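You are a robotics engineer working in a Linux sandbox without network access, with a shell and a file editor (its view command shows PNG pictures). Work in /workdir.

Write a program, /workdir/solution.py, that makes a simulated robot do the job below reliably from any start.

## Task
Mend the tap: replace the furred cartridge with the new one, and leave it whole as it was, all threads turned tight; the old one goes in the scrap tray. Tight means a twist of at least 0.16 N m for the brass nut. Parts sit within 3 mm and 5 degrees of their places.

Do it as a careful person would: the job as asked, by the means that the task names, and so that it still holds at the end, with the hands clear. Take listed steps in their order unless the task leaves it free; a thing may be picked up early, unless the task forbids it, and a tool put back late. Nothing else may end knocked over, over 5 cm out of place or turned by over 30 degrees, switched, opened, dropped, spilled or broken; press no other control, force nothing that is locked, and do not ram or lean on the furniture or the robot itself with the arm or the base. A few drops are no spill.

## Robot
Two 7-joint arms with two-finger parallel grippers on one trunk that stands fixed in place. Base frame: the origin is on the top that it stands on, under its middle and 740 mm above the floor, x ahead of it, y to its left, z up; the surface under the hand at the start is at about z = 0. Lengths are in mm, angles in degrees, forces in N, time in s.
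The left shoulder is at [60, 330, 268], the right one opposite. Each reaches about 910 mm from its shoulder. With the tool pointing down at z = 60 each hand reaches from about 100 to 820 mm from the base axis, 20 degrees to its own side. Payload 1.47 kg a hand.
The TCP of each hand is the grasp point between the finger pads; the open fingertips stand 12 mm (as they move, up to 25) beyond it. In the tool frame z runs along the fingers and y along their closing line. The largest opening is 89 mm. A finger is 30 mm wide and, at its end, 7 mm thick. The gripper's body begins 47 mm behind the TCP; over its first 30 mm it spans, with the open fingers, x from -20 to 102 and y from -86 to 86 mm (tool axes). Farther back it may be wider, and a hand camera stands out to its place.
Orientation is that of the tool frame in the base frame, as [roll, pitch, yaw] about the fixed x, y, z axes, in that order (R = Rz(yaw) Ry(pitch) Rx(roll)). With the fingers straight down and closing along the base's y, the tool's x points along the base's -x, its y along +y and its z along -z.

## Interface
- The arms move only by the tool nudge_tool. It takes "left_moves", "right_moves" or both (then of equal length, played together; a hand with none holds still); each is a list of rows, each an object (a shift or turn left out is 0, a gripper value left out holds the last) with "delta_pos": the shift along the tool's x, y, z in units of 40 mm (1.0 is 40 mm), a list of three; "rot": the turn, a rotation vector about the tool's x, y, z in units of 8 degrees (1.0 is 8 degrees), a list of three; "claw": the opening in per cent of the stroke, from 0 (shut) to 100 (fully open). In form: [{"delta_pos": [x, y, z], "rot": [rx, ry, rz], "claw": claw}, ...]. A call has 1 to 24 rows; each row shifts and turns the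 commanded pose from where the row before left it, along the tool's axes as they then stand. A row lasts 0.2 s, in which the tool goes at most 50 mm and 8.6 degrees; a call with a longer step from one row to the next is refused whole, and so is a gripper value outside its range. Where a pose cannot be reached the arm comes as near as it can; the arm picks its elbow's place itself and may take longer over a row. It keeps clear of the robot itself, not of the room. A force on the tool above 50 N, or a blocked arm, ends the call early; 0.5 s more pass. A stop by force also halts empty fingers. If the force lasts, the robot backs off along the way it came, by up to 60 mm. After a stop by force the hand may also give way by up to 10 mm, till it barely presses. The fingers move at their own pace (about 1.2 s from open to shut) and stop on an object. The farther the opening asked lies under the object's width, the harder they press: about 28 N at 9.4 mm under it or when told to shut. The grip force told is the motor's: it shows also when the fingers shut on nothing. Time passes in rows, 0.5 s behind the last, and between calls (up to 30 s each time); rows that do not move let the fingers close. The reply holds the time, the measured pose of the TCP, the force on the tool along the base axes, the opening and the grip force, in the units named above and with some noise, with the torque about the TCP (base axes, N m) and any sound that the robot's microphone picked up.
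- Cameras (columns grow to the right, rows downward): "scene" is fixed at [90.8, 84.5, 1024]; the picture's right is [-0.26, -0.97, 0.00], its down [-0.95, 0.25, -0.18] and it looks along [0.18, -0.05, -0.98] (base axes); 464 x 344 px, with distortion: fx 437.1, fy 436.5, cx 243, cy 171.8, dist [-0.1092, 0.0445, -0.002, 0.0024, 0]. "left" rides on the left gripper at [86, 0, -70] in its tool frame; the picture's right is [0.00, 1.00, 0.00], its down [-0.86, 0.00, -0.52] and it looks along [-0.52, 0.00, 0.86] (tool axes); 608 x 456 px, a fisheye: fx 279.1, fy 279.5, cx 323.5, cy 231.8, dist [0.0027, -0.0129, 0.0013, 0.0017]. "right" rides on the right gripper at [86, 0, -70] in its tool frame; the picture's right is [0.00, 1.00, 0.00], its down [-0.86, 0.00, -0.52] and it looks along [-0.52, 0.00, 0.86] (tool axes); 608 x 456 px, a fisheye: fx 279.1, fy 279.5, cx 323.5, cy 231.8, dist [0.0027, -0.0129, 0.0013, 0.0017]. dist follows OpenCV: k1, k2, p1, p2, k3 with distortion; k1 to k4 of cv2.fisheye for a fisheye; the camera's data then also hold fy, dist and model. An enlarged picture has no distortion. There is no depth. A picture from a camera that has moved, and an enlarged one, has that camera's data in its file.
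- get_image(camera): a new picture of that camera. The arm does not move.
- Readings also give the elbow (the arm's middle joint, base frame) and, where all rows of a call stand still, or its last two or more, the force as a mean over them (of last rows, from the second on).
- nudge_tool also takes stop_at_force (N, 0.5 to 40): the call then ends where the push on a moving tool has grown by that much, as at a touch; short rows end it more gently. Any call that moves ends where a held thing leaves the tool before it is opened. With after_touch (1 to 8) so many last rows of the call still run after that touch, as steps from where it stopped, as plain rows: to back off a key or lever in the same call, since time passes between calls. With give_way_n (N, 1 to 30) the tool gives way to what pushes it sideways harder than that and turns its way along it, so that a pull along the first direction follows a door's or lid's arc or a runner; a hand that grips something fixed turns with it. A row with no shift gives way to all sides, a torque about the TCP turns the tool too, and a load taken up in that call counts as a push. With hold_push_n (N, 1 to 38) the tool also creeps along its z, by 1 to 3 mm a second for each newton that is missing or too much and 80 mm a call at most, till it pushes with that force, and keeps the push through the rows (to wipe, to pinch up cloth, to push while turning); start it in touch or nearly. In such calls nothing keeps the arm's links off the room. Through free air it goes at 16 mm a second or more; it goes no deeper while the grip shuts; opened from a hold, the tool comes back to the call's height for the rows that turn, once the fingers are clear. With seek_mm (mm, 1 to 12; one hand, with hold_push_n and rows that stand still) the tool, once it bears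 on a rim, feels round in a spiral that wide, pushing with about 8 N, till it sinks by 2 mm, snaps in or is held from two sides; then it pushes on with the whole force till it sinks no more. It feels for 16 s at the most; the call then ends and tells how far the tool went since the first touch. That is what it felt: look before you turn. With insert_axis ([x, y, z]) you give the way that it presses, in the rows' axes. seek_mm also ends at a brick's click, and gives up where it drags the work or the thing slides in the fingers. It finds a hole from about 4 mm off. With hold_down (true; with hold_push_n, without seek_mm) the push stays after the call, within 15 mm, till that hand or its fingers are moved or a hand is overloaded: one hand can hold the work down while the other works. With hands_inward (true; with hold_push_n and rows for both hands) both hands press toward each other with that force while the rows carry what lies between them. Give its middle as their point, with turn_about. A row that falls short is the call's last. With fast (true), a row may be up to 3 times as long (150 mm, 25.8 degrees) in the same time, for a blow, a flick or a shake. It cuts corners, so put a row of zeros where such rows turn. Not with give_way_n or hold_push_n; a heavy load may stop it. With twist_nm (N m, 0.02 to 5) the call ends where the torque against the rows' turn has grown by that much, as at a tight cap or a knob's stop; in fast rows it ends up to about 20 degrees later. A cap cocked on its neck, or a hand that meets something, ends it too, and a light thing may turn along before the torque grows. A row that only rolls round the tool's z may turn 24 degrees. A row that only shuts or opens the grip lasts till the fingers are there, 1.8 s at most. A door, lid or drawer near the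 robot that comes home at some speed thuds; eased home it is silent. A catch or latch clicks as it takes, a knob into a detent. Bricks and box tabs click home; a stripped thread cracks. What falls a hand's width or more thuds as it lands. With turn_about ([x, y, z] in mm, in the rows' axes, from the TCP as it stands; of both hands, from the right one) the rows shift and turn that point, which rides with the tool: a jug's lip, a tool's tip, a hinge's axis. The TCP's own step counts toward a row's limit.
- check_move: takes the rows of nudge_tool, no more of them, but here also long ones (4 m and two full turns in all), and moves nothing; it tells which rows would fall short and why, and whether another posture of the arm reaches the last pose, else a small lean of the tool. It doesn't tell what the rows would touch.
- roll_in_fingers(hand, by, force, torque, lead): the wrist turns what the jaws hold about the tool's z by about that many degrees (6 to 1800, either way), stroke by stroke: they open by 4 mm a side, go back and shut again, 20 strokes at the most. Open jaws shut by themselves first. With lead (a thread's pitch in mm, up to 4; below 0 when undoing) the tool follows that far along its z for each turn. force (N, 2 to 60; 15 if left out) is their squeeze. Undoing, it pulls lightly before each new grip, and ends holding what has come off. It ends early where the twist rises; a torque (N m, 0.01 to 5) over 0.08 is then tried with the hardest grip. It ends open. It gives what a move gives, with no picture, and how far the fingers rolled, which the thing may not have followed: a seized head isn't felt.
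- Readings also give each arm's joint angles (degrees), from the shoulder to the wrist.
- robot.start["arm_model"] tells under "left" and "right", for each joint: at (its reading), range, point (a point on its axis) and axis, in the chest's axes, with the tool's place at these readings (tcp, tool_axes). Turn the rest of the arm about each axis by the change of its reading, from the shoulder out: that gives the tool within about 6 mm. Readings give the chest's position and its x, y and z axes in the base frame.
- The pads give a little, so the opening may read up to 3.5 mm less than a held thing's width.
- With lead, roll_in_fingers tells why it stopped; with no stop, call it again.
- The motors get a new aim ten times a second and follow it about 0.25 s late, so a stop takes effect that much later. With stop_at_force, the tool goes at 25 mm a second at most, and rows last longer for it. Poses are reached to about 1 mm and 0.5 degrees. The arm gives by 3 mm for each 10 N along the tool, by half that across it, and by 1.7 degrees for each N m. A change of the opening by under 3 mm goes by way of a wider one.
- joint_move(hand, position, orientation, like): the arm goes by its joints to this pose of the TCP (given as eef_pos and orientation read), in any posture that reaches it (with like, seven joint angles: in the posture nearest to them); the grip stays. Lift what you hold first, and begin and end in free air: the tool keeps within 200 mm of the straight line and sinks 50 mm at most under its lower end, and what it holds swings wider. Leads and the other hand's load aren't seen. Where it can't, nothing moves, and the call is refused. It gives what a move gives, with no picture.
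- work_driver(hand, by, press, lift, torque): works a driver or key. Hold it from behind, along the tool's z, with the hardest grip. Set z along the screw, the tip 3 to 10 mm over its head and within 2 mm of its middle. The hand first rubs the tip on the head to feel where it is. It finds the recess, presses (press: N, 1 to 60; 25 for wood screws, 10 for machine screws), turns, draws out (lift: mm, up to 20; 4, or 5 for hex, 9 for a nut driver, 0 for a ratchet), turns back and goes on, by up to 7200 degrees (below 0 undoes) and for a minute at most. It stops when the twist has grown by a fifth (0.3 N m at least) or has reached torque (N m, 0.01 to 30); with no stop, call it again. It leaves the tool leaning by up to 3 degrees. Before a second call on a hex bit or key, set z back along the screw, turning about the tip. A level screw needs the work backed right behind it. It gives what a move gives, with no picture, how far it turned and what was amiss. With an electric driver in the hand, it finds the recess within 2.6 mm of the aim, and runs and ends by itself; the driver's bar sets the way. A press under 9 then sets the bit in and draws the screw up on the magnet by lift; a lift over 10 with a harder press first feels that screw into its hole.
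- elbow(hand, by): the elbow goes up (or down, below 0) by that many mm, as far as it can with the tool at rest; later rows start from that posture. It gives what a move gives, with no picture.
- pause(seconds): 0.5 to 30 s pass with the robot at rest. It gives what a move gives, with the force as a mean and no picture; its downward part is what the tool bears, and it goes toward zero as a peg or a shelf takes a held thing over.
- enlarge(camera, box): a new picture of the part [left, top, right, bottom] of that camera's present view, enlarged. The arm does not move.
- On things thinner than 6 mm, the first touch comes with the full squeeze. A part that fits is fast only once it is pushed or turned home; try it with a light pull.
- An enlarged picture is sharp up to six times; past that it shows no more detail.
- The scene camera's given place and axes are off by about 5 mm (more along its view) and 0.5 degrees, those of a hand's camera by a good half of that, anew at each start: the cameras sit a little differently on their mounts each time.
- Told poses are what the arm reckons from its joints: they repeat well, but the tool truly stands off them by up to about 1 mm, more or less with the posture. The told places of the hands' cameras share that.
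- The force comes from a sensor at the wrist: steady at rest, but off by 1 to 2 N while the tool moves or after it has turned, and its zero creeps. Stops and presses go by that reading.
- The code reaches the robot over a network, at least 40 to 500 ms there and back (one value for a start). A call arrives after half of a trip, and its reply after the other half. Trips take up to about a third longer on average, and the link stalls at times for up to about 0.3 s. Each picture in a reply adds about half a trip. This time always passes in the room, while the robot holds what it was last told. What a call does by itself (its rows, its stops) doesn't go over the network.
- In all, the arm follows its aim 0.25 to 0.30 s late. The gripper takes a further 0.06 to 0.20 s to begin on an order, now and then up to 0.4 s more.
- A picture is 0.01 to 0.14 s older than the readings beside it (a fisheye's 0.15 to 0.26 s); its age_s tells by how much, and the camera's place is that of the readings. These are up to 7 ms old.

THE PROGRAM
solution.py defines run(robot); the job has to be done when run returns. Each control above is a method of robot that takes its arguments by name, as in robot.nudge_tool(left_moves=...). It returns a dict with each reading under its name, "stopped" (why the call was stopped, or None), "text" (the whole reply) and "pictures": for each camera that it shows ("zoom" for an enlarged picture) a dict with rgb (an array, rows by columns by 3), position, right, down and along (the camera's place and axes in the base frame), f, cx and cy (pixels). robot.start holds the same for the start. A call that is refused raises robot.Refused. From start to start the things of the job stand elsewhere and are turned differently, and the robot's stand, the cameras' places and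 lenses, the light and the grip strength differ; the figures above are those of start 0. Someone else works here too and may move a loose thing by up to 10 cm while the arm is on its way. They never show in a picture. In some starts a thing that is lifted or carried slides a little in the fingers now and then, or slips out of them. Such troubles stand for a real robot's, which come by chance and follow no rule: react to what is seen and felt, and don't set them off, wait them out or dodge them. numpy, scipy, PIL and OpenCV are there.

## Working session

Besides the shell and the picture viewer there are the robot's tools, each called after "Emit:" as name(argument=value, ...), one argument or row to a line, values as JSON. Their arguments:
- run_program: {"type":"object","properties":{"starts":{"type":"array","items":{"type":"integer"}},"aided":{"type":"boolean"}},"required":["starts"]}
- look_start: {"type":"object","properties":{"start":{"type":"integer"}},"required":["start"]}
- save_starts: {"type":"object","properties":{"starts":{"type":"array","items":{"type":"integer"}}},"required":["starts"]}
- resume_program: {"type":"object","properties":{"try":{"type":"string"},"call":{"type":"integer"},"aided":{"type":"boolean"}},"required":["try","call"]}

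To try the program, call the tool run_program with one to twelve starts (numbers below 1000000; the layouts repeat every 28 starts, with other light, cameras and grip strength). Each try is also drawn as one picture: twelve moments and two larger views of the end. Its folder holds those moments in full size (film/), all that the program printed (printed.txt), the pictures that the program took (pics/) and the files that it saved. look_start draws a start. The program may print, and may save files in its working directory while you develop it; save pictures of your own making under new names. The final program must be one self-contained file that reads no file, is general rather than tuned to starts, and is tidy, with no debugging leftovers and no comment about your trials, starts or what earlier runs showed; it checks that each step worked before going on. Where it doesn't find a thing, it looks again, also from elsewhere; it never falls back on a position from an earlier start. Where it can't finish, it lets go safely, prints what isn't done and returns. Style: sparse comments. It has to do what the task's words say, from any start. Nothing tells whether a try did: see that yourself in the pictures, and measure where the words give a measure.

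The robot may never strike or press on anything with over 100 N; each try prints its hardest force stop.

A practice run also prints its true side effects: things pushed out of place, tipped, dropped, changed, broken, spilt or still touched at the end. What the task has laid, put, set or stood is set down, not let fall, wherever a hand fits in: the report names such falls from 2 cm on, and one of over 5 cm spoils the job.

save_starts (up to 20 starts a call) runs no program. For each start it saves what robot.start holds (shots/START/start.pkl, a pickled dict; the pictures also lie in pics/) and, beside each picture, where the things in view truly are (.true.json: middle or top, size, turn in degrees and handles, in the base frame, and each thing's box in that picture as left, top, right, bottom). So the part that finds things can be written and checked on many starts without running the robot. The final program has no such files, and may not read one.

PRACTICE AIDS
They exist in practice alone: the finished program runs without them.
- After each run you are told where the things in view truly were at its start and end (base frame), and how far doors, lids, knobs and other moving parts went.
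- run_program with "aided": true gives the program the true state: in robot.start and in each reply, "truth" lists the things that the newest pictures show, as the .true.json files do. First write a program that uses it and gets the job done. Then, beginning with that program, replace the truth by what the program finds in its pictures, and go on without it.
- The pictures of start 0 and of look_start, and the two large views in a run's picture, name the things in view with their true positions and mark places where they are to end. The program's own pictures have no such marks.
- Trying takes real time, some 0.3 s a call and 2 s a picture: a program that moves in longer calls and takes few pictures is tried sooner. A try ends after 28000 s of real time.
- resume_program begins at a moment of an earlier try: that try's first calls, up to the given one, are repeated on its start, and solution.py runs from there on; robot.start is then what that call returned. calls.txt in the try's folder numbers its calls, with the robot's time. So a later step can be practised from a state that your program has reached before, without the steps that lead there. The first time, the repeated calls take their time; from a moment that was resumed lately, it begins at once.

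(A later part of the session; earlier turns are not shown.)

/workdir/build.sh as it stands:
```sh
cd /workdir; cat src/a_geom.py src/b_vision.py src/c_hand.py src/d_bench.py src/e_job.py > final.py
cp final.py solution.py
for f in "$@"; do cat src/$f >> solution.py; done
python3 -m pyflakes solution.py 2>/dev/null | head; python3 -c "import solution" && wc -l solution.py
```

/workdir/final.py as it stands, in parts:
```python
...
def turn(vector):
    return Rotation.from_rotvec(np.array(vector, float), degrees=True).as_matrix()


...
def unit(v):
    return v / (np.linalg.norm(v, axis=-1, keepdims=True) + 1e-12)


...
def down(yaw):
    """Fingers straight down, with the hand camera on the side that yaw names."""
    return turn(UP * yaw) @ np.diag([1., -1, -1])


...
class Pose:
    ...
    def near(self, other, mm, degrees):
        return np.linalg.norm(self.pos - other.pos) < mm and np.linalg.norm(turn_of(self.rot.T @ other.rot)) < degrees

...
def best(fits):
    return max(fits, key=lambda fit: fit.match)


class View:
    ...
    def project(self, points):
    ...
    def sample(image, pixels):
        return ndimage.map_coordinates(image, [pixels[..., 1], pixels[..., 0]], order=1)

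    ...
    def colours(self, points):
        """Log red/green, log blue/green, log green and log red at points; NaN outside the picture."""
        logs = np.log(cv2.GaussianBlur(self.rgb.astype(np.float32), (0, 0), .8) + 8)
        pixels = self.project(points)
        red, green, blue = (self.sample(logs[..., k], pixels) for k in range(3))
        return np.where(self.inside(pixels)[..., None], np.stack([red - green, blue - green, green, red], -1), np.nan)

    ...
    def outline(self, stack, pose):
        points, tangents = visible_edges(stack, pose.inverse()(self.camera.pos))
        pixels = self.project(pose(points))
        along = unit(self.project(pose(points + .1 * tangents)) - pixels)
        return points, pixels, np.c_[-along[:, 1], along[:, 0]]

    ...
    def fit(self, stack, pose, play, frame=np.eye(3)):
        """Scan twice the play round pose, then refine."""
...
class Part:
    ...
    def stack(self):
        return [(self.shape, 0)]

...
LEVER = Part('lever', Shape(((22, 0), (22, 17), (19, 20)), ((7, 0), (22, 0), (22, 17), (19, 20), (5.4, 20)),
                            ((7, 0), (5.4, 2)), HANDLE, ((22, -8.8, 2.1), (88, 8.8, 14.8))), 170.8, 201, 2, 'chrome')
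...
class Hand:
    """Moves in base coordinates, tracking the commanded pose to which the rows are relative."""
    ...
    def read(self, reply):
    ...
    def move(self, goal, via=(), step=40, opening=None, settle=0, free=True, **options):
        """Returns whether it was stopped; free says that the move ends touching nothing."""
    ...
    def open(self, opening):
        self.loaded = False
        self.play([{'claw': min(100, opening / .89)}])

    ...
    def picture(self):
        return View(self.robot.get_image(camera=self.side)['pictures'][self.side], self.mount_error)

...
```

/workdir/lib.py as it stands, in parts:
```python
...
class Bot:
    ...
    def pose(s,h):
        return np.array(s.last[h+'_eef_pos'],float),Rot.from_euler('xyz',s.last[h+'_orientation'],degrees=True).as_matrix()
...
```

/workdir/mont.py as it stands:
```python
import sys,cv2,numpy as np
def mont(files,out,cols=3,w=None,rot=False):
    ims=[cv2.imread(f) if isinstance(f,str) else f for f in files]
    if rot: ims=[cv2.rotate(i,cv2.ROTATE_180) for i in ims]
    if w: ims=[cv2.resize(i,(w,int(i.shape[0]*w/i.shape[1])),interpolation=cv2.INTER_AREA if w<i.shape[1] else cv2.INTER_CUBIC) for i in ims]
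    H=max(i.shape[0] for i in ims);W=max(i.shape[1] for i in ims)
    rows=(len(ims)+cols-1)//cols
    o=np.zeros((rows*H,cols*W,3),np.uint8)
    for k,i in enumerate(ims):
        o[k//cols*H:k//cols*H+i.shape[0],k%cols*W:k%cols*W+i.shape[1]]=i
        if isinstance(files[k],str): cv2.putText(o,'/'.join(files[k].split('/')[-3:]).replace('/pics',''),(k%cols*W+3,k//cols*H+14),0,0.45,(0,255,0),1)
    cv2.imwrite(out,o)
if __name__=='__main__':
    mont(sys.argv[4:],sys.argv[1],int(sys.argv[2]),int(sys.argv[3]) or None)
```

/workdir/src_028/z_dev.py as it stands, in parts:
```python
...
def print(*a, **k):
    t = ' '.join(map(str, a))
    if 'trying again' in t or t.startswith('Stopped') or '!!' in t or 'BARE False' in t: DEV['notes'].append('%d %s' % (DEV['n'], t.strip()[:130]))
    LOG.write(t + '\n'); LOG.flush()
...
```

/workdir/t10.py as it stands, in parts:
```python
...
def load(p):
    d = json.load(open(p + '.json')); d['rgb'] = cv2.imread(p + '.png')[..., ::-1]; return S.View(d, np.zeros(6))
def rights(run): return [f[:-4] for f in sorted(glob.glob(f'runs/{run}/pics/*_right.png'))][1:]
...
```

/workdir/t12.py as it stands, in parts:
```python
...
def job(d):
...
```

```bash
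cd /workdir && grep -H "lean 70\.\|lean 69\." runs/02[2-8]*/log.txt | grep " r \[" | grep FORCE | cut -c1-150
```

```text
runs/025_start56/log.txt: 67  140.3 r [ 310.  -300.2   24. ] e [-0.33  0.01 13.18] yaw 85.6 lean 70.0 F [ 0.3 -0.2  0.8] M [0.01 0.   0.  ] w 24.0 J7 
runs/025_start56/log.txt:101  218.0 r [ 313.4 -296.1   23.6] e [ 0.39 -0.75 13.79] yaw 88.4 lean 69.1 F [ 0.1 -0.1  1.3] M [ 0.03 -0.01 -0.02] w 24.0 
runs/025_start56/log.txt:171  378.6 r [ 310.7 -300.3   23.9] e [ 0.29 -0.21 13.4 ] yaw 85.2 lean 70.0 F [-0.2 -0.2  0.7] M [ 0.02 -0.01  0.  ] w 24.0 
runs/025_start60/log.txt:104  213.5 r [ 308.3 -335.1   37.4] e [-0.01  0.14 13.56] yaw 118.6 lean 69.8 F [ 0.  -0.2  0.4] M [0.06 0.03 0.  ] w 54.0 J7
runs/025_start60/log.txt:166  337.5 r [ 316.2 -323.    32.2] e [ 1.03 -0.17 13.08] yaw 109.4 lean 69.9 F [ 0.  -0.3  0.6] M [ 0.03  0.   -0.02] w 53.6
runs/025_start60/log.txt:216  444.6 r [ 306.4 -334.9   36.9] e [-0.03  0.49 13.31] yaw 119.2 lean 69.6 F [ 0.2 -0.2  0.4] M [0.04 0.01 0.  ] w 53.2 J7
runs/025_start60/log.txt:250  518.2 r [ 317.4 -324.6   32.3] e [ 1.2  -0.19 13.79] yaw 109.5 lean 69.7 F [ 0.  -0.4  0.4] M [ 0.07  0.   -0.04] w 53.6
runs/025_start62/log.txt:172  363.5 r [ 447.  -437.5   32.9] e [ 0.35 -1.05 12.62] yaw 93.6 lean 69.8 F [0.  0.  0.2] M [ 0.01  0.   -0.03] w 46.8 J7 
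runs/025_start62/log.txt:206  440.3 r [ 444.8 -432.9   26.7] e [-0.25  0.23 10.15] yaw 92.8 lean 70.5 F [ 0.  -0.1  0.2] M [-0.02 -0.02  0.  ] w 46.8 
runs/025_start62/log.txt:294  641.6 r [ 445.1 -435.8   33.8] e [-0.06  0.02 12.89] yaw 92.8 lean 70.1 F [ 0.2 -0.4  0.6] M [-0.03  0.01  0.02] w 47.5 
runs/027_start56/log.txt: 61  124.2 r [ 312.7 -299.6   25.7] e [ 0.41  1.27 13.75] yaw 92.2 lean 70.2 F [ 0.1 -0.4  0.5] M [ 0.05 -0.01 -0.02] w 24.0 
runs/027_start56/log.txt: 72  148.5 r [ 309.6 -294.8   24.8] e [ 0.36  0.45 14.06] yaw 88.1 lean 69.0 F [0.5 0.  0.8] M [0.01 0.01 0.03] w 23.5 J7 -14
runs/027_start56/log.txt:113  237.4 r [ 312.2 -299.1   25.5] e [ 0.24  0.51 13.86] yaw 90.3 lean 69.9 F [ 0.3 -0.2 -0.2] M [ 0.09 -0.01  0.02] w 23.5 
runs/027_start56/log.txt:124  262.0 r [ 312.2 -295.    24.9] e [ 0.57 -0.78 14.25] yaw 92.8 lean 69.6 F [0.2 0.  0.5] M [ 0.02 -0.01 -0.01] w 23.5 J7 
runs/027_start60/log.txt:152  296.0 r [ 308.1 -346.5   37.2] e [ 0.38 -0.36 13.43] yaw 119.0 lean 69.6 F [-0.2 -0.1  0.4] M [ 0.02 -0.01 -0.05] w 52.8
runs/027_start60/log.txt:163  320.6 r [ 308.3 -347.9   31.3] e [ 0.39 -0.23 13.73] yaw 120.5 lean 69.5 F [0.1 0.  0.4] M [0.05 0.04 0.03] w 52.8 J7 -1
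runs/027_start62/log.txt:135  286.0 r [ 445.3 -439.5   32. ] e [ 0.29  0.12 12.49] yaw 93.6 lean 70.9 F [-0.1  0.1  0.4] M [ 0.    0.01 -0.01] w 46.8 
runs/027_start62/log.txt:146  312.4 r [ 446.  -435.4   25.3] e [-0.24  0.33 10.  ] yaw 91.6 lean 70.3 F [-0.1 -0.3  0.2] M [ 0.01 -0.03 -0.02] w 46.8 
runs/028_start85/log.txt: 60  118.6 r [ 333.  -301.7   32.7] e [ 0.34  0.46 12.99] yaw 76.0 lean 70.3 F [0.5 0.  0.7] M [0.03 0.   0.03] w 34.0 J7 -17
runs/028_start85/log.txt:104  208.5 r [ 479.4 -252.5   23.1] e [-0.18 -1.36 12.99] yaw 90.5 lean 69.4 F [0.1 0.3 0.7] M [0. 0. 0.] w 23.5 J7 -102 stop
runs/028_start85/log.txt:115  233.2 r [ 478.  -251.4   24.2] e [-0.12 -0.38 13.57] yaw 92.7 lean 69.3 F [ 0.  -0.2  0.6] M [0.04 0.01 0.02] w 23.5 J7 
runs/028_start86/log.txt:295  661.7 r [ 310.9 -308.9   24.9] e [ 0.37 -0.02 14.14] yaw 116.1 lean 70.0 F [0.2 0.1 0.4] M [ 0.01 -0.01  0.  ] w 23.7 J7
runs/028_start86/log.txt:306  688.6 r [ 309.2 -305.5   25.3] e [ 0.06 -0.26 14.29] yaw 118.1 lean 69.6 F [ 0.1 -0.4  0.5] M [ 0.04  0.   -0.04] w 24.0
runs/028_start88/log.txt: 52  102.9 r [ 306.1 -275.1   33.7] e [-0.49  0.63 13.54] yaw 118.5 lean 70.0 F [ 0.  -0.3  0.8] M [ 0.01 -0.01 -0.01] w 34.5
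runs/028_start92/log.txt: 87  171.8 r [ 336.3 -192.1   24.1] e [-0.22 -0.74 13.28] yaw 90.7 lean 69.8 F [0.1 0.1 0.7] M [ 0.03 -0.02  0.  ] w 24.0 J7 
runs/028_start92/log.txt: 98  197.5 r [ 338.5 -188.5   25.2] e [-0.37  0.22 13.54] yaw 92.2 lean 70.1 F [ 0.1 -0.3  0.4] M [ 0.04  0.   -0.03] w 23.5 
runs/028_start93/log.txt:257  617.5 r [ 334.  -336.6   37.1] e [-0.01 -0.89 13.83] yaw 85.6 lean 69.6 F [-0.2 -0.1  0.8] M [ 0.04 -0.01 -0.03] w 53.3 
runs/028_start93/log.txt:268  645.9 r [ 333.4 -338.4   33. ] e [ 0.05  0.06 13.99] yaw 87.4 lean 69.9 F [ 0.  -0.2  0.4] M [ 0.02  0.01 -0.02] w 53.3 
runs/028_start93/log.txt:374  893.4 r [ 330.7 -343.5   23.6] e [-0.28 -0.85 13.87] yaw 86.1 lean 69.8 F [0.2 0.4 0.9] M [-0.11  0.01  0.01] w 23.8 J7 
runs/028_start94/log.txt:158  281.8 r [ 261.9 -199.2   38. ] e [-0.45 -0.66 13.99] yaw 148.4 lean 70.0 F [ 0.1 -0.4  0.8] M [0.   0.02 0.  ] w 54.0 J7
runs/028_start94/log.txt:169  307.2 r [ 263.8 -197.3   34.5] e [-0.27 -0.2  14.02] yaw 150.1 lean 70.0 F [ 0.2 -0.1  0.3] M [ 0.05  0.01 -0.03] w 53.2
runs/028_start95/log.txt: 96  206.4 r [ 434.3 -361.3   37.8] e [ 0.14  0.02 13.87] yaw 104.6 lean 69.3 F [0.1 0.2 0.4] M [0.04 0.03 0.04] w 53.1 J7 -1
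runs/028_start95/log.txt:107  232.7 r [ 435.7 -362.1   33. ] e [ 1.   -0.25 14.19] yaw 105.4 lean 69.2 F [0.  0.2 0.3] M [ 0.04 -0.01 -0.01] w 53.6 J7
```

```bash
cd /workdir && cp -r src src_028b && cat > src/x_room.py <<'E'


def run(robot):
    h = Hand(robot, 'right')
    for yaw in (0, -60):
        h.move(Pose(np.array([330., -250, 330]), down(yaw + 180) @ turn(100 * Y)), settle=1)
        print(h.pose.pos, h.pose.lean)
        h.picture()
E
sh build.sh x_room.py
```

```text
1302 solution.py
```

Emit:
run_program(
  starts=[87,89,91,92],
  aided=true,
)

```text
start 87: the program ran to its end; ended at 9 s after 4 calls; force stops 0; side effects: none; picture: runs/029_start87/film.png
truly, at the start (base frame, mm): mixer tap middle [294.0, 254.0, 72.0], turned -71.0 degrees; new cartridge middle [197.0, -41.0, 50.0], turned 105.0 degrees; chrome shroud middle [309.0, 209.0, 146.0], turned -71.0 degrees; tap lever middle [298.0, 241.0, 181.0], turned -71.0 degrees; lever cap middle [309.0, 209.0, 198.0], turned -71.0 degrees; scrap tray top [329.0, 30.0, 12.0], turned -86.0 degrees; mixer tap leaflet middle [563.0, 272.0, 133.0], turned -90.0 degrees; blue work board middle [312.0, 194.0, 4.0], turned -92.0 degrees
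truly, at the end (base frame, mm): mixer tap middle [294.0, 254.0, 72.0], turned -71.0 degrees; new cartridge middle [197.0, -41.0, 50.0], turned 105.0 degrees; chrome shroud middle [309.0, 209.0, 146.0], turned -71.0 degrees; tap lever middle [298.0, 241.0, 181.0], turned -71.0 degrees; lever cap middle [309.0, 209.0, 198.0], turned -71.0 degrees; scrap tray top [329.0, 30.0, 12.0], turned -86.0 degrees; mixer tap leaflet middle [563.0, 272.0, 133.0], turned -90.0 degrees; scrap tray middle [329.0, 30.0, 22.0], turned -86.0 degrees; blue work board middle [312.0, 194.0, 4.0], turned -92.0 degrees
[ 330.2 -249.4  330.4] 79.99999999999999
[ 329.7 -249.4  330.1] 80.10257382314933

start 89: the program ran to its end; ended at 7 s after 4 calls; force stops 0; side effects: none; picture: runs/029_start89/film.png
truly, at the start (base frame, mm): mixer tap middle [379.0, 247.0, 72.0], turned -85.0 degrees; new cartridge middle [230.0, 8.0, 50.0], turned -106.0 degrees; chrome shroud middle [384.0, 199.0, 146.0], turned -85.0 degrees; tap lever middle [381.0, 233.0, 181.0], turned -85.0 degrees; lever cap middle [384.0, 199.0, 198.0], turned -85.0 degrees; scrap tray top [411.0, 30.0, 12.0], turned -92.0 degrees; mixer tap leaflet middle [609.0, 110.0, 133.0], turned -88.0 degrees; scrap tray middle [411.0, 30.0, 22.0], turned -92.0 degrees; blue work board middle [346.0, 151.0, 4.0], turned -87.0 degrees
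truly, at the end (base frame, mm): mixer tap middle [379.0, 247.0, 72.0], turned -85.0 degrees; new cartridge middle [230.0, 8.0, 50.0], turned -106.0 degrees; chrome shroud middle [384.0, 199.0, 146.0], turned -85.0 degrees; tap lever middle [381.0, 233.0, 181.0], turned -85.0 degrees; lever cap middle [384.0, 199.0, 198.0], turned -85.0 degrees; scrap tray top [411.0, 30.0, 12.0], turned -92.0 degrees; blue work board middle [346.0, 151.0, 4.0], turned -87.0 degrees; scrap tray middle [411.0, 30.0, 22.0], turned -92.0 degrees
[ 330.2 -250.2  330.9] 80.20037683578076
[ 329.9 -250.5  329.4] 79.80001570171055

start 91: the program ran to its end; ended at 8 s after 4 calls; force stops 0; side effects: none; picture: runs/029_start91/film.png
truly, at the start (base frame, mm): mixer tap middle [279.0, 140.0, 72.0], turned -62.0 degrees; new cartridge middle [182.0, -37.0, 50.0], turned -179.0 degrees; chrome shroud middle [301.0, 98.0, 146.0], turned -62.0 degrees; tap lever middle [286.0, 129.0, 181.0], turned -62.0 degrees; lever cap middle [301.0, 98.0, 198.0], turned -62.0 degrees; scrap tray top [337.0, -123.0, 12.0], turned -87.0 degrees; scrap tray middle [337.0, -123.0, 22.0], turned -87.0 degrees; mixer tap leaflet middle [565.0, 80.0, 133.0], turned -90.0 degrees; blue work board middle [292.0, 95.0, 4.0], turned -87.0 degrees
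truly, at the end (base frame, mm): mixer tap middle [279.0, 140.0, 72.0], turned -62.0 degrees; new cartridge middle [182.0, -37.0, 50.0], turned -179.0 degrees; chrome shroud middle [301.0, 98.0, 146.0], turned -62.0 degrees; tap lever middle [286.0, 129.0, 181.0], turned -62.0 degrees; lever cap middle [301.0, 98.0, 198.0], turned -62.0 degrees; scrap tray top [337.0, -123.0, 12.0], turned -87.0 degrees; scrap tray middle [337.0, -123.0, 22.0], turned -87.0 degrees; blue work board middle [292.0, 95.0, 4.0], turned -87.0 degrees; mixer tap leaflet middle [565.0, 80.0, 133.0], turned -90.0 degrees
[ 329.8 -250.2  330.1] 80.20122092902008
[ 330.1 -250.3  329.8] 79.90024871128638

start 92: the program ran to its end; ended at 7 s after 4 calls; force stops 0; side effects: none; picture: runs/029_start92/film.png
truly, at the start (base frame, mm): mixer tap middle [335.0, 243.0, 72.0], turned -88.0 degrees; new cartridge middle [327.0, 45.0, 50.0], turned -17.0 degrees; chrome shroud middle [337.0, 196.0, 146.0], turned -88.0 degrees; tap lever middle [336.0, 230.0, 181.0], turned -88.0 degrees; lever cap middle [337.0, 196.0, 198.0], turned -88.0 degrees; scrap tray top [215.0, -11.0, 12.0], turned 74.0 degrees; mixer tap leaflet middle [615.0, 130.0, 133.0], turned -90.0 degrees; blue work board middle [336.0, 144.0, 4.0], turned -89.0 degrees; scrap tray middle [215.0, -11.0, 22.0], turned 74.0 degrees
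truly, at the end (base frame, mm): mixer tap middle [335.0, 243.0, 72.0], turned -88.0 degrees; new cartridge middle [327.0, 45.0, 50.0], turned -17.0 degrees; chrome shroud middle [337.0, 196.0, 146.0], turned -88.0 degrees; tap lever middle [336.0, 230.0, 181.0], turned -88.0 degrees; lever cap middle [337.0, 196.0, 198.0], turned -88.0 degrees; scrap tray top [215.0, -11.0, 12.0], turned 74.0 degrees; scrap tray middle [215.0, -11.0, 22.0], turned 74.0 degrees
[ 329.9 -249.8  329.6] 80.20006029407512
[ 330.  -249.6  329.7] 79.70001585899965
```

```bash
cd /workdir && python3 mont.py v/a.png 4 480 $(for k in 87 89 91 92; do ls runs/029_start$k/pics/*_right.png | tail -2; done)
```

```text
(no output)
```

View /workdir/v/a.png

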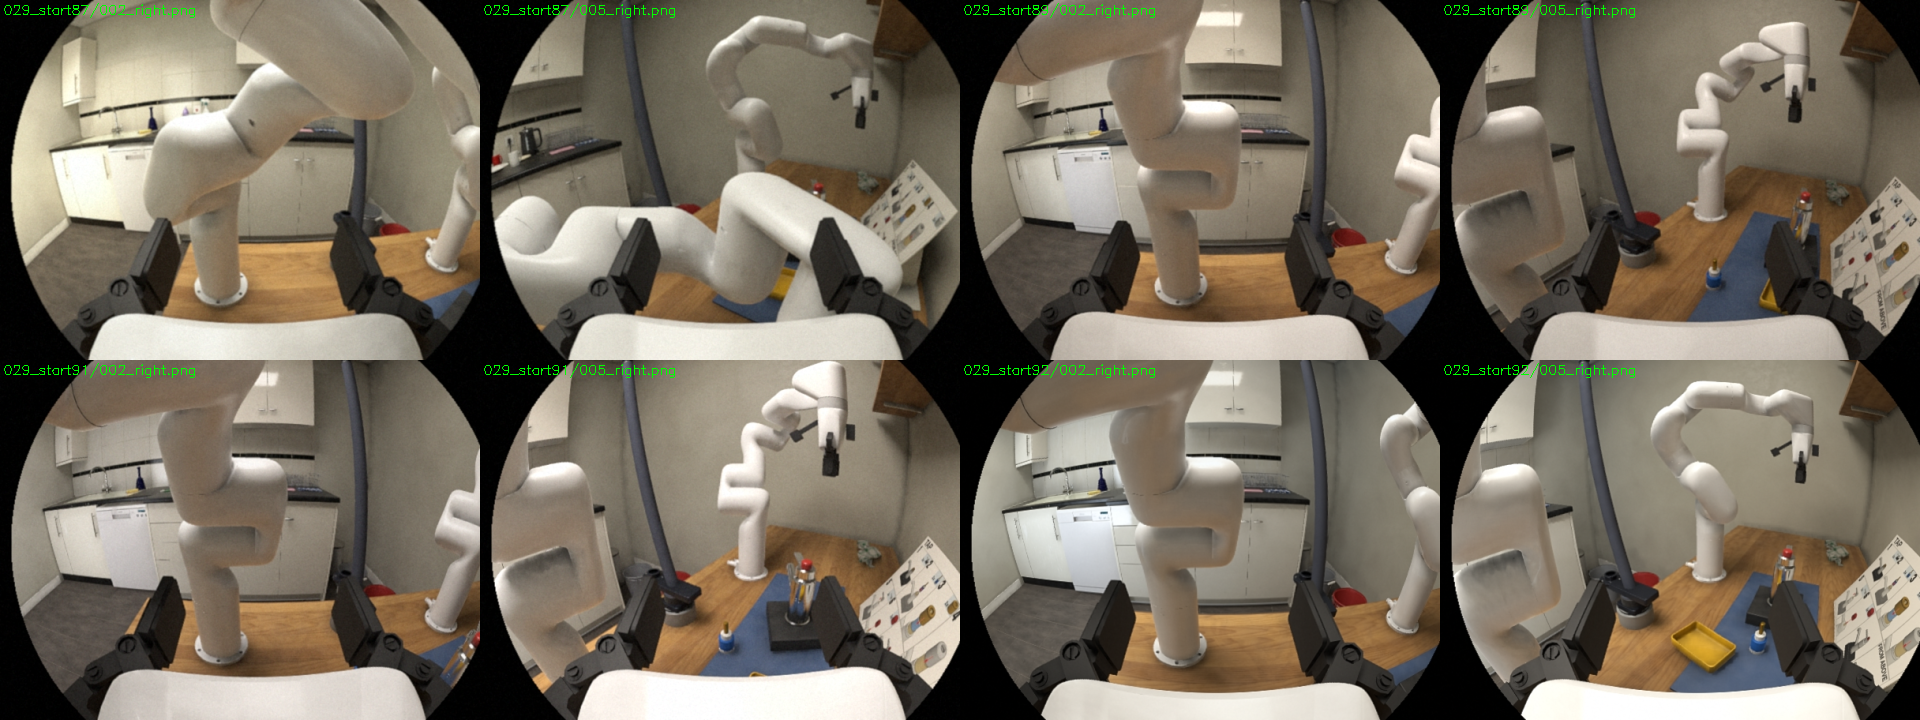

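```bash
cd /workdir && cat > t13.py <<'E'
from t12 import *
from scipy import ndimage
ims=[]
for st in sys.argv[1:]:
    run='028_start'+st; R=rights(run); j=job('runs/'+run); b=j.bench
    vs=[load(p) for p in R]
    for k in (0,1):
        ref=vs[k]; same=[v for v in vs[2:] if v.told.near(ref.told,4,1.5)]
        if not same: continue
        v=same[-1]
        a,c=(x.colours(b.cells+S.UP*25) for x in (ref,v))
        d=c-a; d-=np.nanmedian(d.reshape(-1,4),0)
        ch=np.nan_to_num(np.hypot(d[...,0],d[...,1])); li=np.nan_to_num(np.abs(d[...,2]))
        px=v.project(b.cells+S.UP*25); rgb=np.stack([v.sample(v.rgb[...,q].astype(float),px) for q in (2,1,0)],-1)
        o=np.stack([ch*600,ch*600,li*300],-1).clip(0,255)
        for im in (rgb,o): ims.append(cv2.resize(im[20:170,40:260][::-1,::-1].astype(np.uint8),None,fx=2,fy=2))
mont(ims,'v/a.png',4)
E
sh build.sh >/dev/null; python3 t13.py 88 89 91 92
```

```text
(no output)
```

View /workdir/v/a.png

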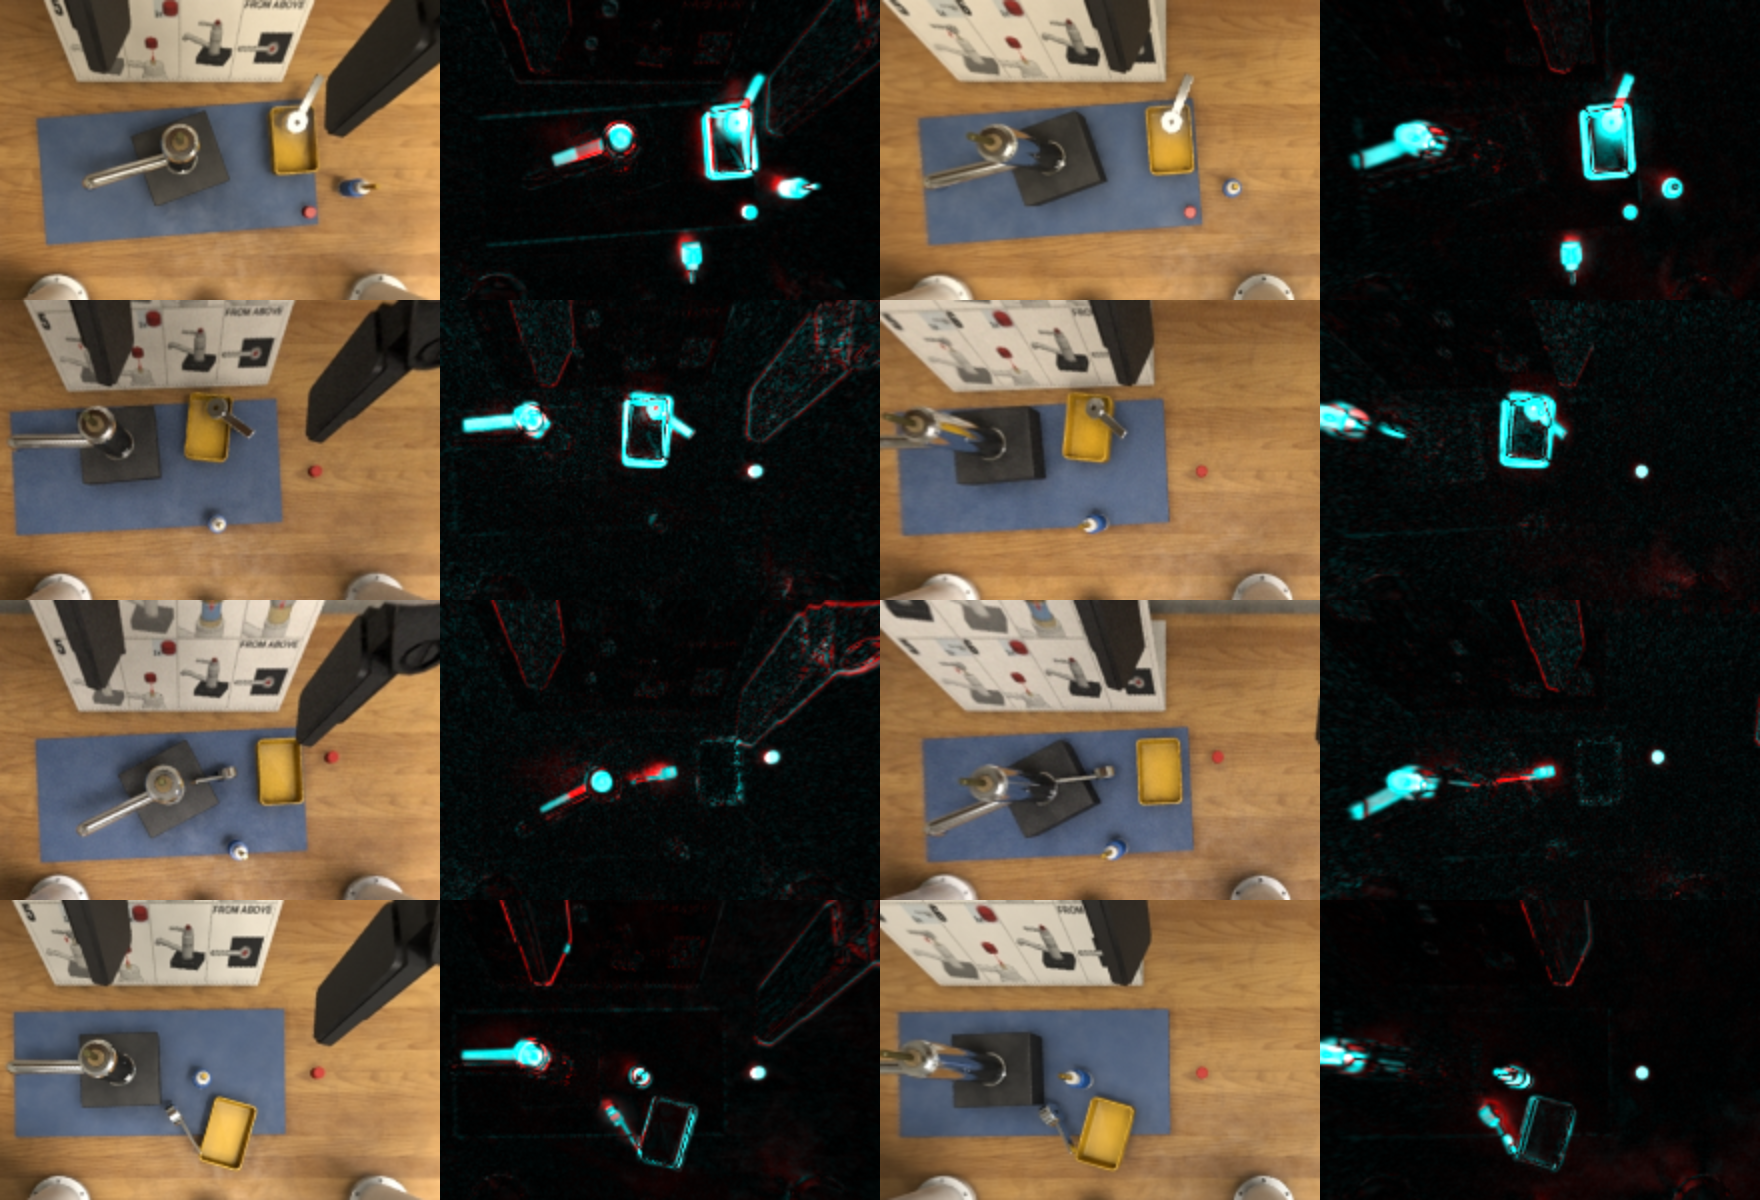

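```bash
cd /workdir && cat > t14.py <<'E'
from t10 import *
import re
T={'88':None,'89':None,'91':None,'92':None}
def truth(st):
    log=open(f'runs/028_start{st}/log.txt').read()
    return re.findall(r'SEEN lever None None true (.*)',log)
POS={}
for st in T:
    import subprocess
    print(st, truth(st)[-1:], [l for l in open(f'runs/028_start{st}/log.txt') if 'moved tap lever' in l][-1:])
E
python3 t14.py; ls runs/028_start91/pics | grep png | tr '\n' ' '; cat runs/028_start91/pics/0*_zoom.json | head -c 700
```

```text
88 [] []
89 [] []
91 [] []
92 [] []
000_left.png 000_right.png 000_scene.png 004_right.png 006_right.png 009_right.png 010_zoom.png 012_zoom.png 015_zoom.png 018_zoom.png 021_zoom.png 024_zoom.png 026_zoom.png 029_right.png 030_zoom.png 032_zoom.png 042_right.png 044_zoom.png 052_zoom.png 065_right.png 067_zoom.png 068_zoom.png 069_zoom.png 070_zoom.png 073_right.png 074_zoom.png 075_zoom.png 076_zoom.png 077_zoom.png 080_right.png 081_zoom.png 082_zoom.png 083_zoom.png 084_zoom.png 087_right.png 088_zoom.png 089_zoom.png 090_zoom.png 091_zoom.png 094_right.png 095_zoom.png 096_zoom.png 097_zoom.png 098_zoom.png 101_right.png 102_zoom.png 103_zoom.png 104_zoom.png 105_zoom.png 108_right.png 109_zoom.png 110_zoom.png 111_zoom.png 112_zoom.png {"position": [300.0, 114.7, 495.3], "right": [0.2588, 0.966, 0.0026], "down": [0.9488, -0.2547, 0.1869], "along": [0.1812, -0.0459, -0.9824], "f": 737.5, "cx": 351.5, "cy": 468.0, "age_s": 0.186}{"position": [220.5, 131.1, 470.5], "right": [0.3436, 0.9391, -0.0008], "down": [0.8067, -0.2947, 0.5122], "along": [0.4808, -0.1767, -0.8588], "f": 1733.0, "cx": 310.8, "cy": 761.9, "age_s": 0.185}{"position": [220.0, 131.4, 334.8], "right": [0.344, 0.939, 0.0012], "down": [0.8042, -0.2953, 0.5159], "along": [0.4847, -0.1765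, -0.8567], "f": 1063.2, "cx": 312.3, "cy": 330.4, "age_s": 0.174}{"position": [366.8, 157.0, 335.2], "right": [0.6437, -0.7653, -0.0011], "down": [-0.6541, -0.551, 0.5181], "alo
```

```bash
cd /workdir && python3 mont.py v/a.png 6 300 $(ls runs/028_start91/pics/*_zoom.png | sed -n 11,28p) $(ls runs/028_start92/pics/*_zoom.png | tail -28 | head -18)
```

```text
(no output)
```

View /workdir/v/a.png

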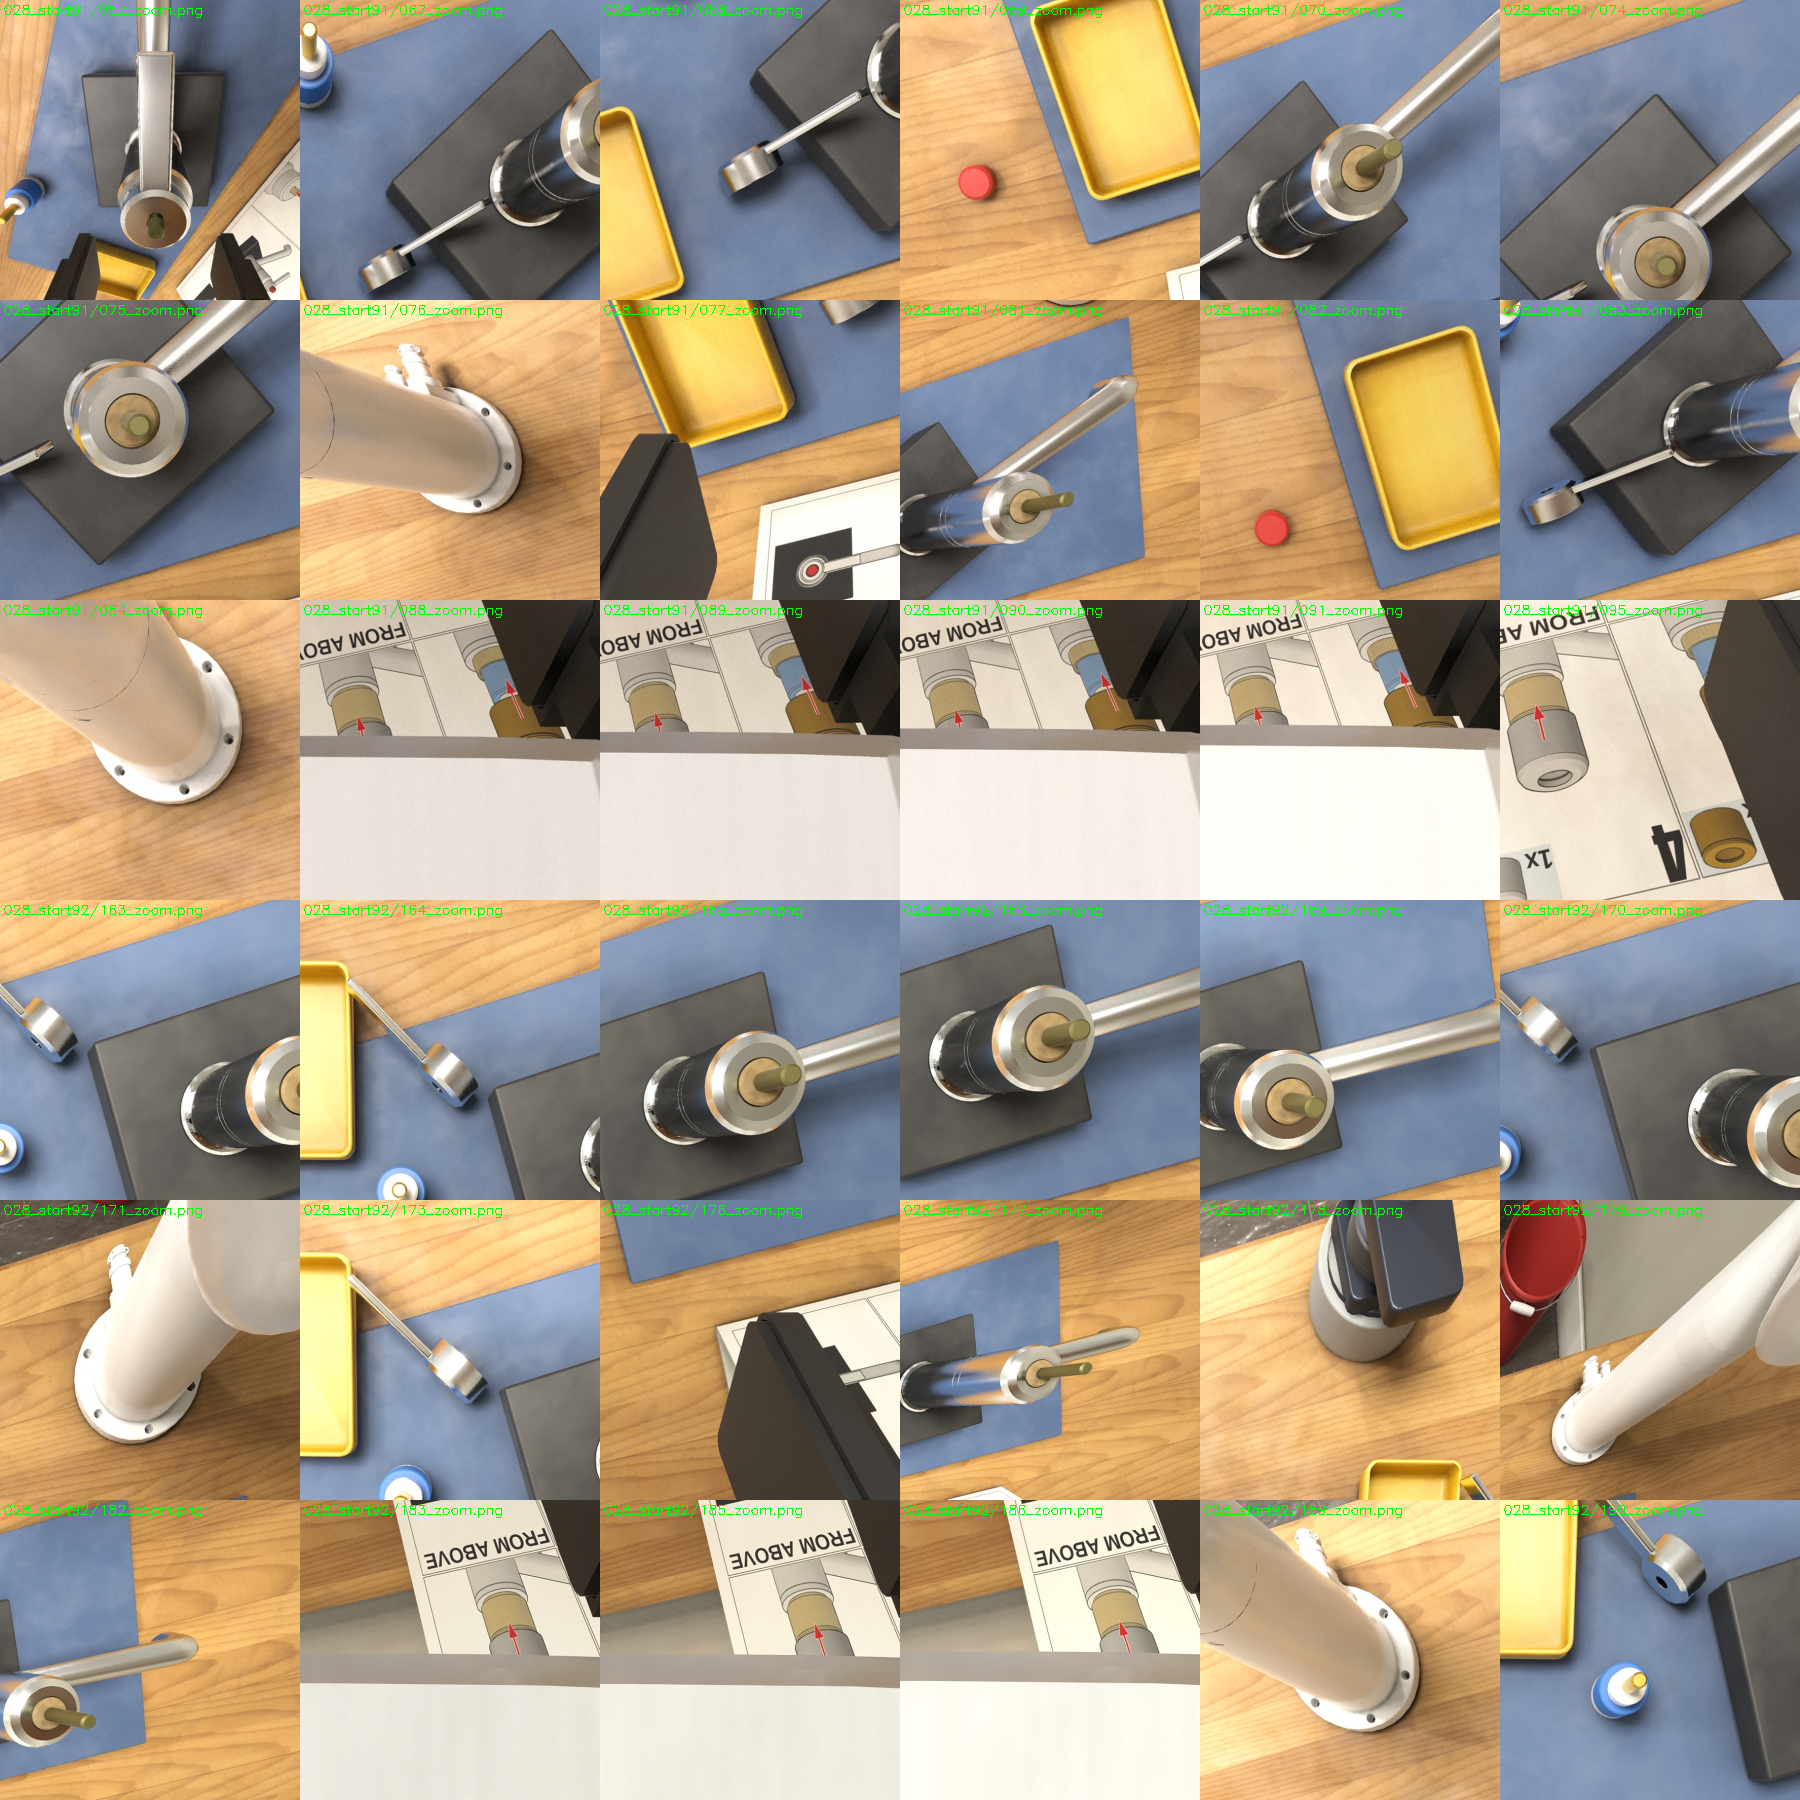

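```bash
cd /workdir && cat > t15.py <<'E'
from t10 import *
from dataclasses import replace
import time
hub=replace(S.LEVER.shape,lines=(),bar=((0,0,0),(0,0,0)))
def ray(v,px,z):
    d=v.camera.rot@np.r_[(np.array(px)-v.centre)/v.focal,1]; return v.camera.pos+d*(z-v.camera.pos[2])/d[2]
ims=[]
for p,hp,ep,ez in (('028_start91/pics/068_zoom',(150,172),(262,95),65),('028_start92/pics/173_zoom',(157,170),(52,78),44),('028_start92/pics/164_zoom',(150,177),(52,85),44),('028_start91/pics/083_zoom',(55,205),(172,155),65)):
    v=load('runs/'+p); k=v.rgb.shape[0]/300
    c=ray(v,np.array(hp)*k,30); e=ray(v,np.array(ep)*k,ez); x=S.unit(e-c)
    fits=[]
    for s in (1,-1):
        z=S.unit(np.cross(x,S.UP))*s; rot=np.array([x,np.cross(z,x),z]).T
        fits.append(v.fit([(hub,0)],S.Pose(c-10*z,rot),(4,4,.5,3,3,3)))
    f=S.best(fits); print(p,[round(q.match,2) for q in fits],f.pose.pos.round(1),f.pose.lean, np.linalg.norm(e-c), v.rgb.shape)
    im=cv2.resize(v.rgb[...,::-1],None,fx=2,fy=2,interpolation=cv2.INTER_CUBIC)
    _,px,n=v.outline([(hub,0)],f.pose)
    for q in px: cv2.circle(im,tuple(int(t) for t in q*2+.5),2,(0,255,0),-1)
    up=np.sign(f.pose.rot[2,1])
    for z,col in ((9,(255,0,0)),(15,(0,0,255))):
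        for xx in range(24,90,8):
            q=v.project(f.pose([xx,9*up,z])); cv2.circle(im,tuple(int(t) for t in q*2+.5),2,col,-1)
    m=(v.project(f.pose([35,0,10]))*2).astype(int); ims.append(im[max(m[1]-400,0):m[1]+400,max(m[0]-450,0):m[0]+450])
mont(ims,'v/a.png',2)
E
python3 t15.py
```

```text
028_start91/pics/068_zoom [0.16, 0.59] [340.2 -11.8  29.5] 89.94445490340871 84.38612348471396 (608, 608, 3)
028_start92/pics/173_zoom [0.4, 0.48] [240.3  94.7  30.4] 91.85376839083081 88.53857528493234 (608, 608, 3)
028_start92/pics/164_zoom [0.27, 0.53] [245.4  97.5  31. ] 90.16193298548 89.13934436311145 (608, 608, 3)
028_start91/pics/083_zoom [0.35, 0.53] [339.2 -12.3  31. ] 90.1798257336373 85.50839580757479 (608, 608, 3)
```

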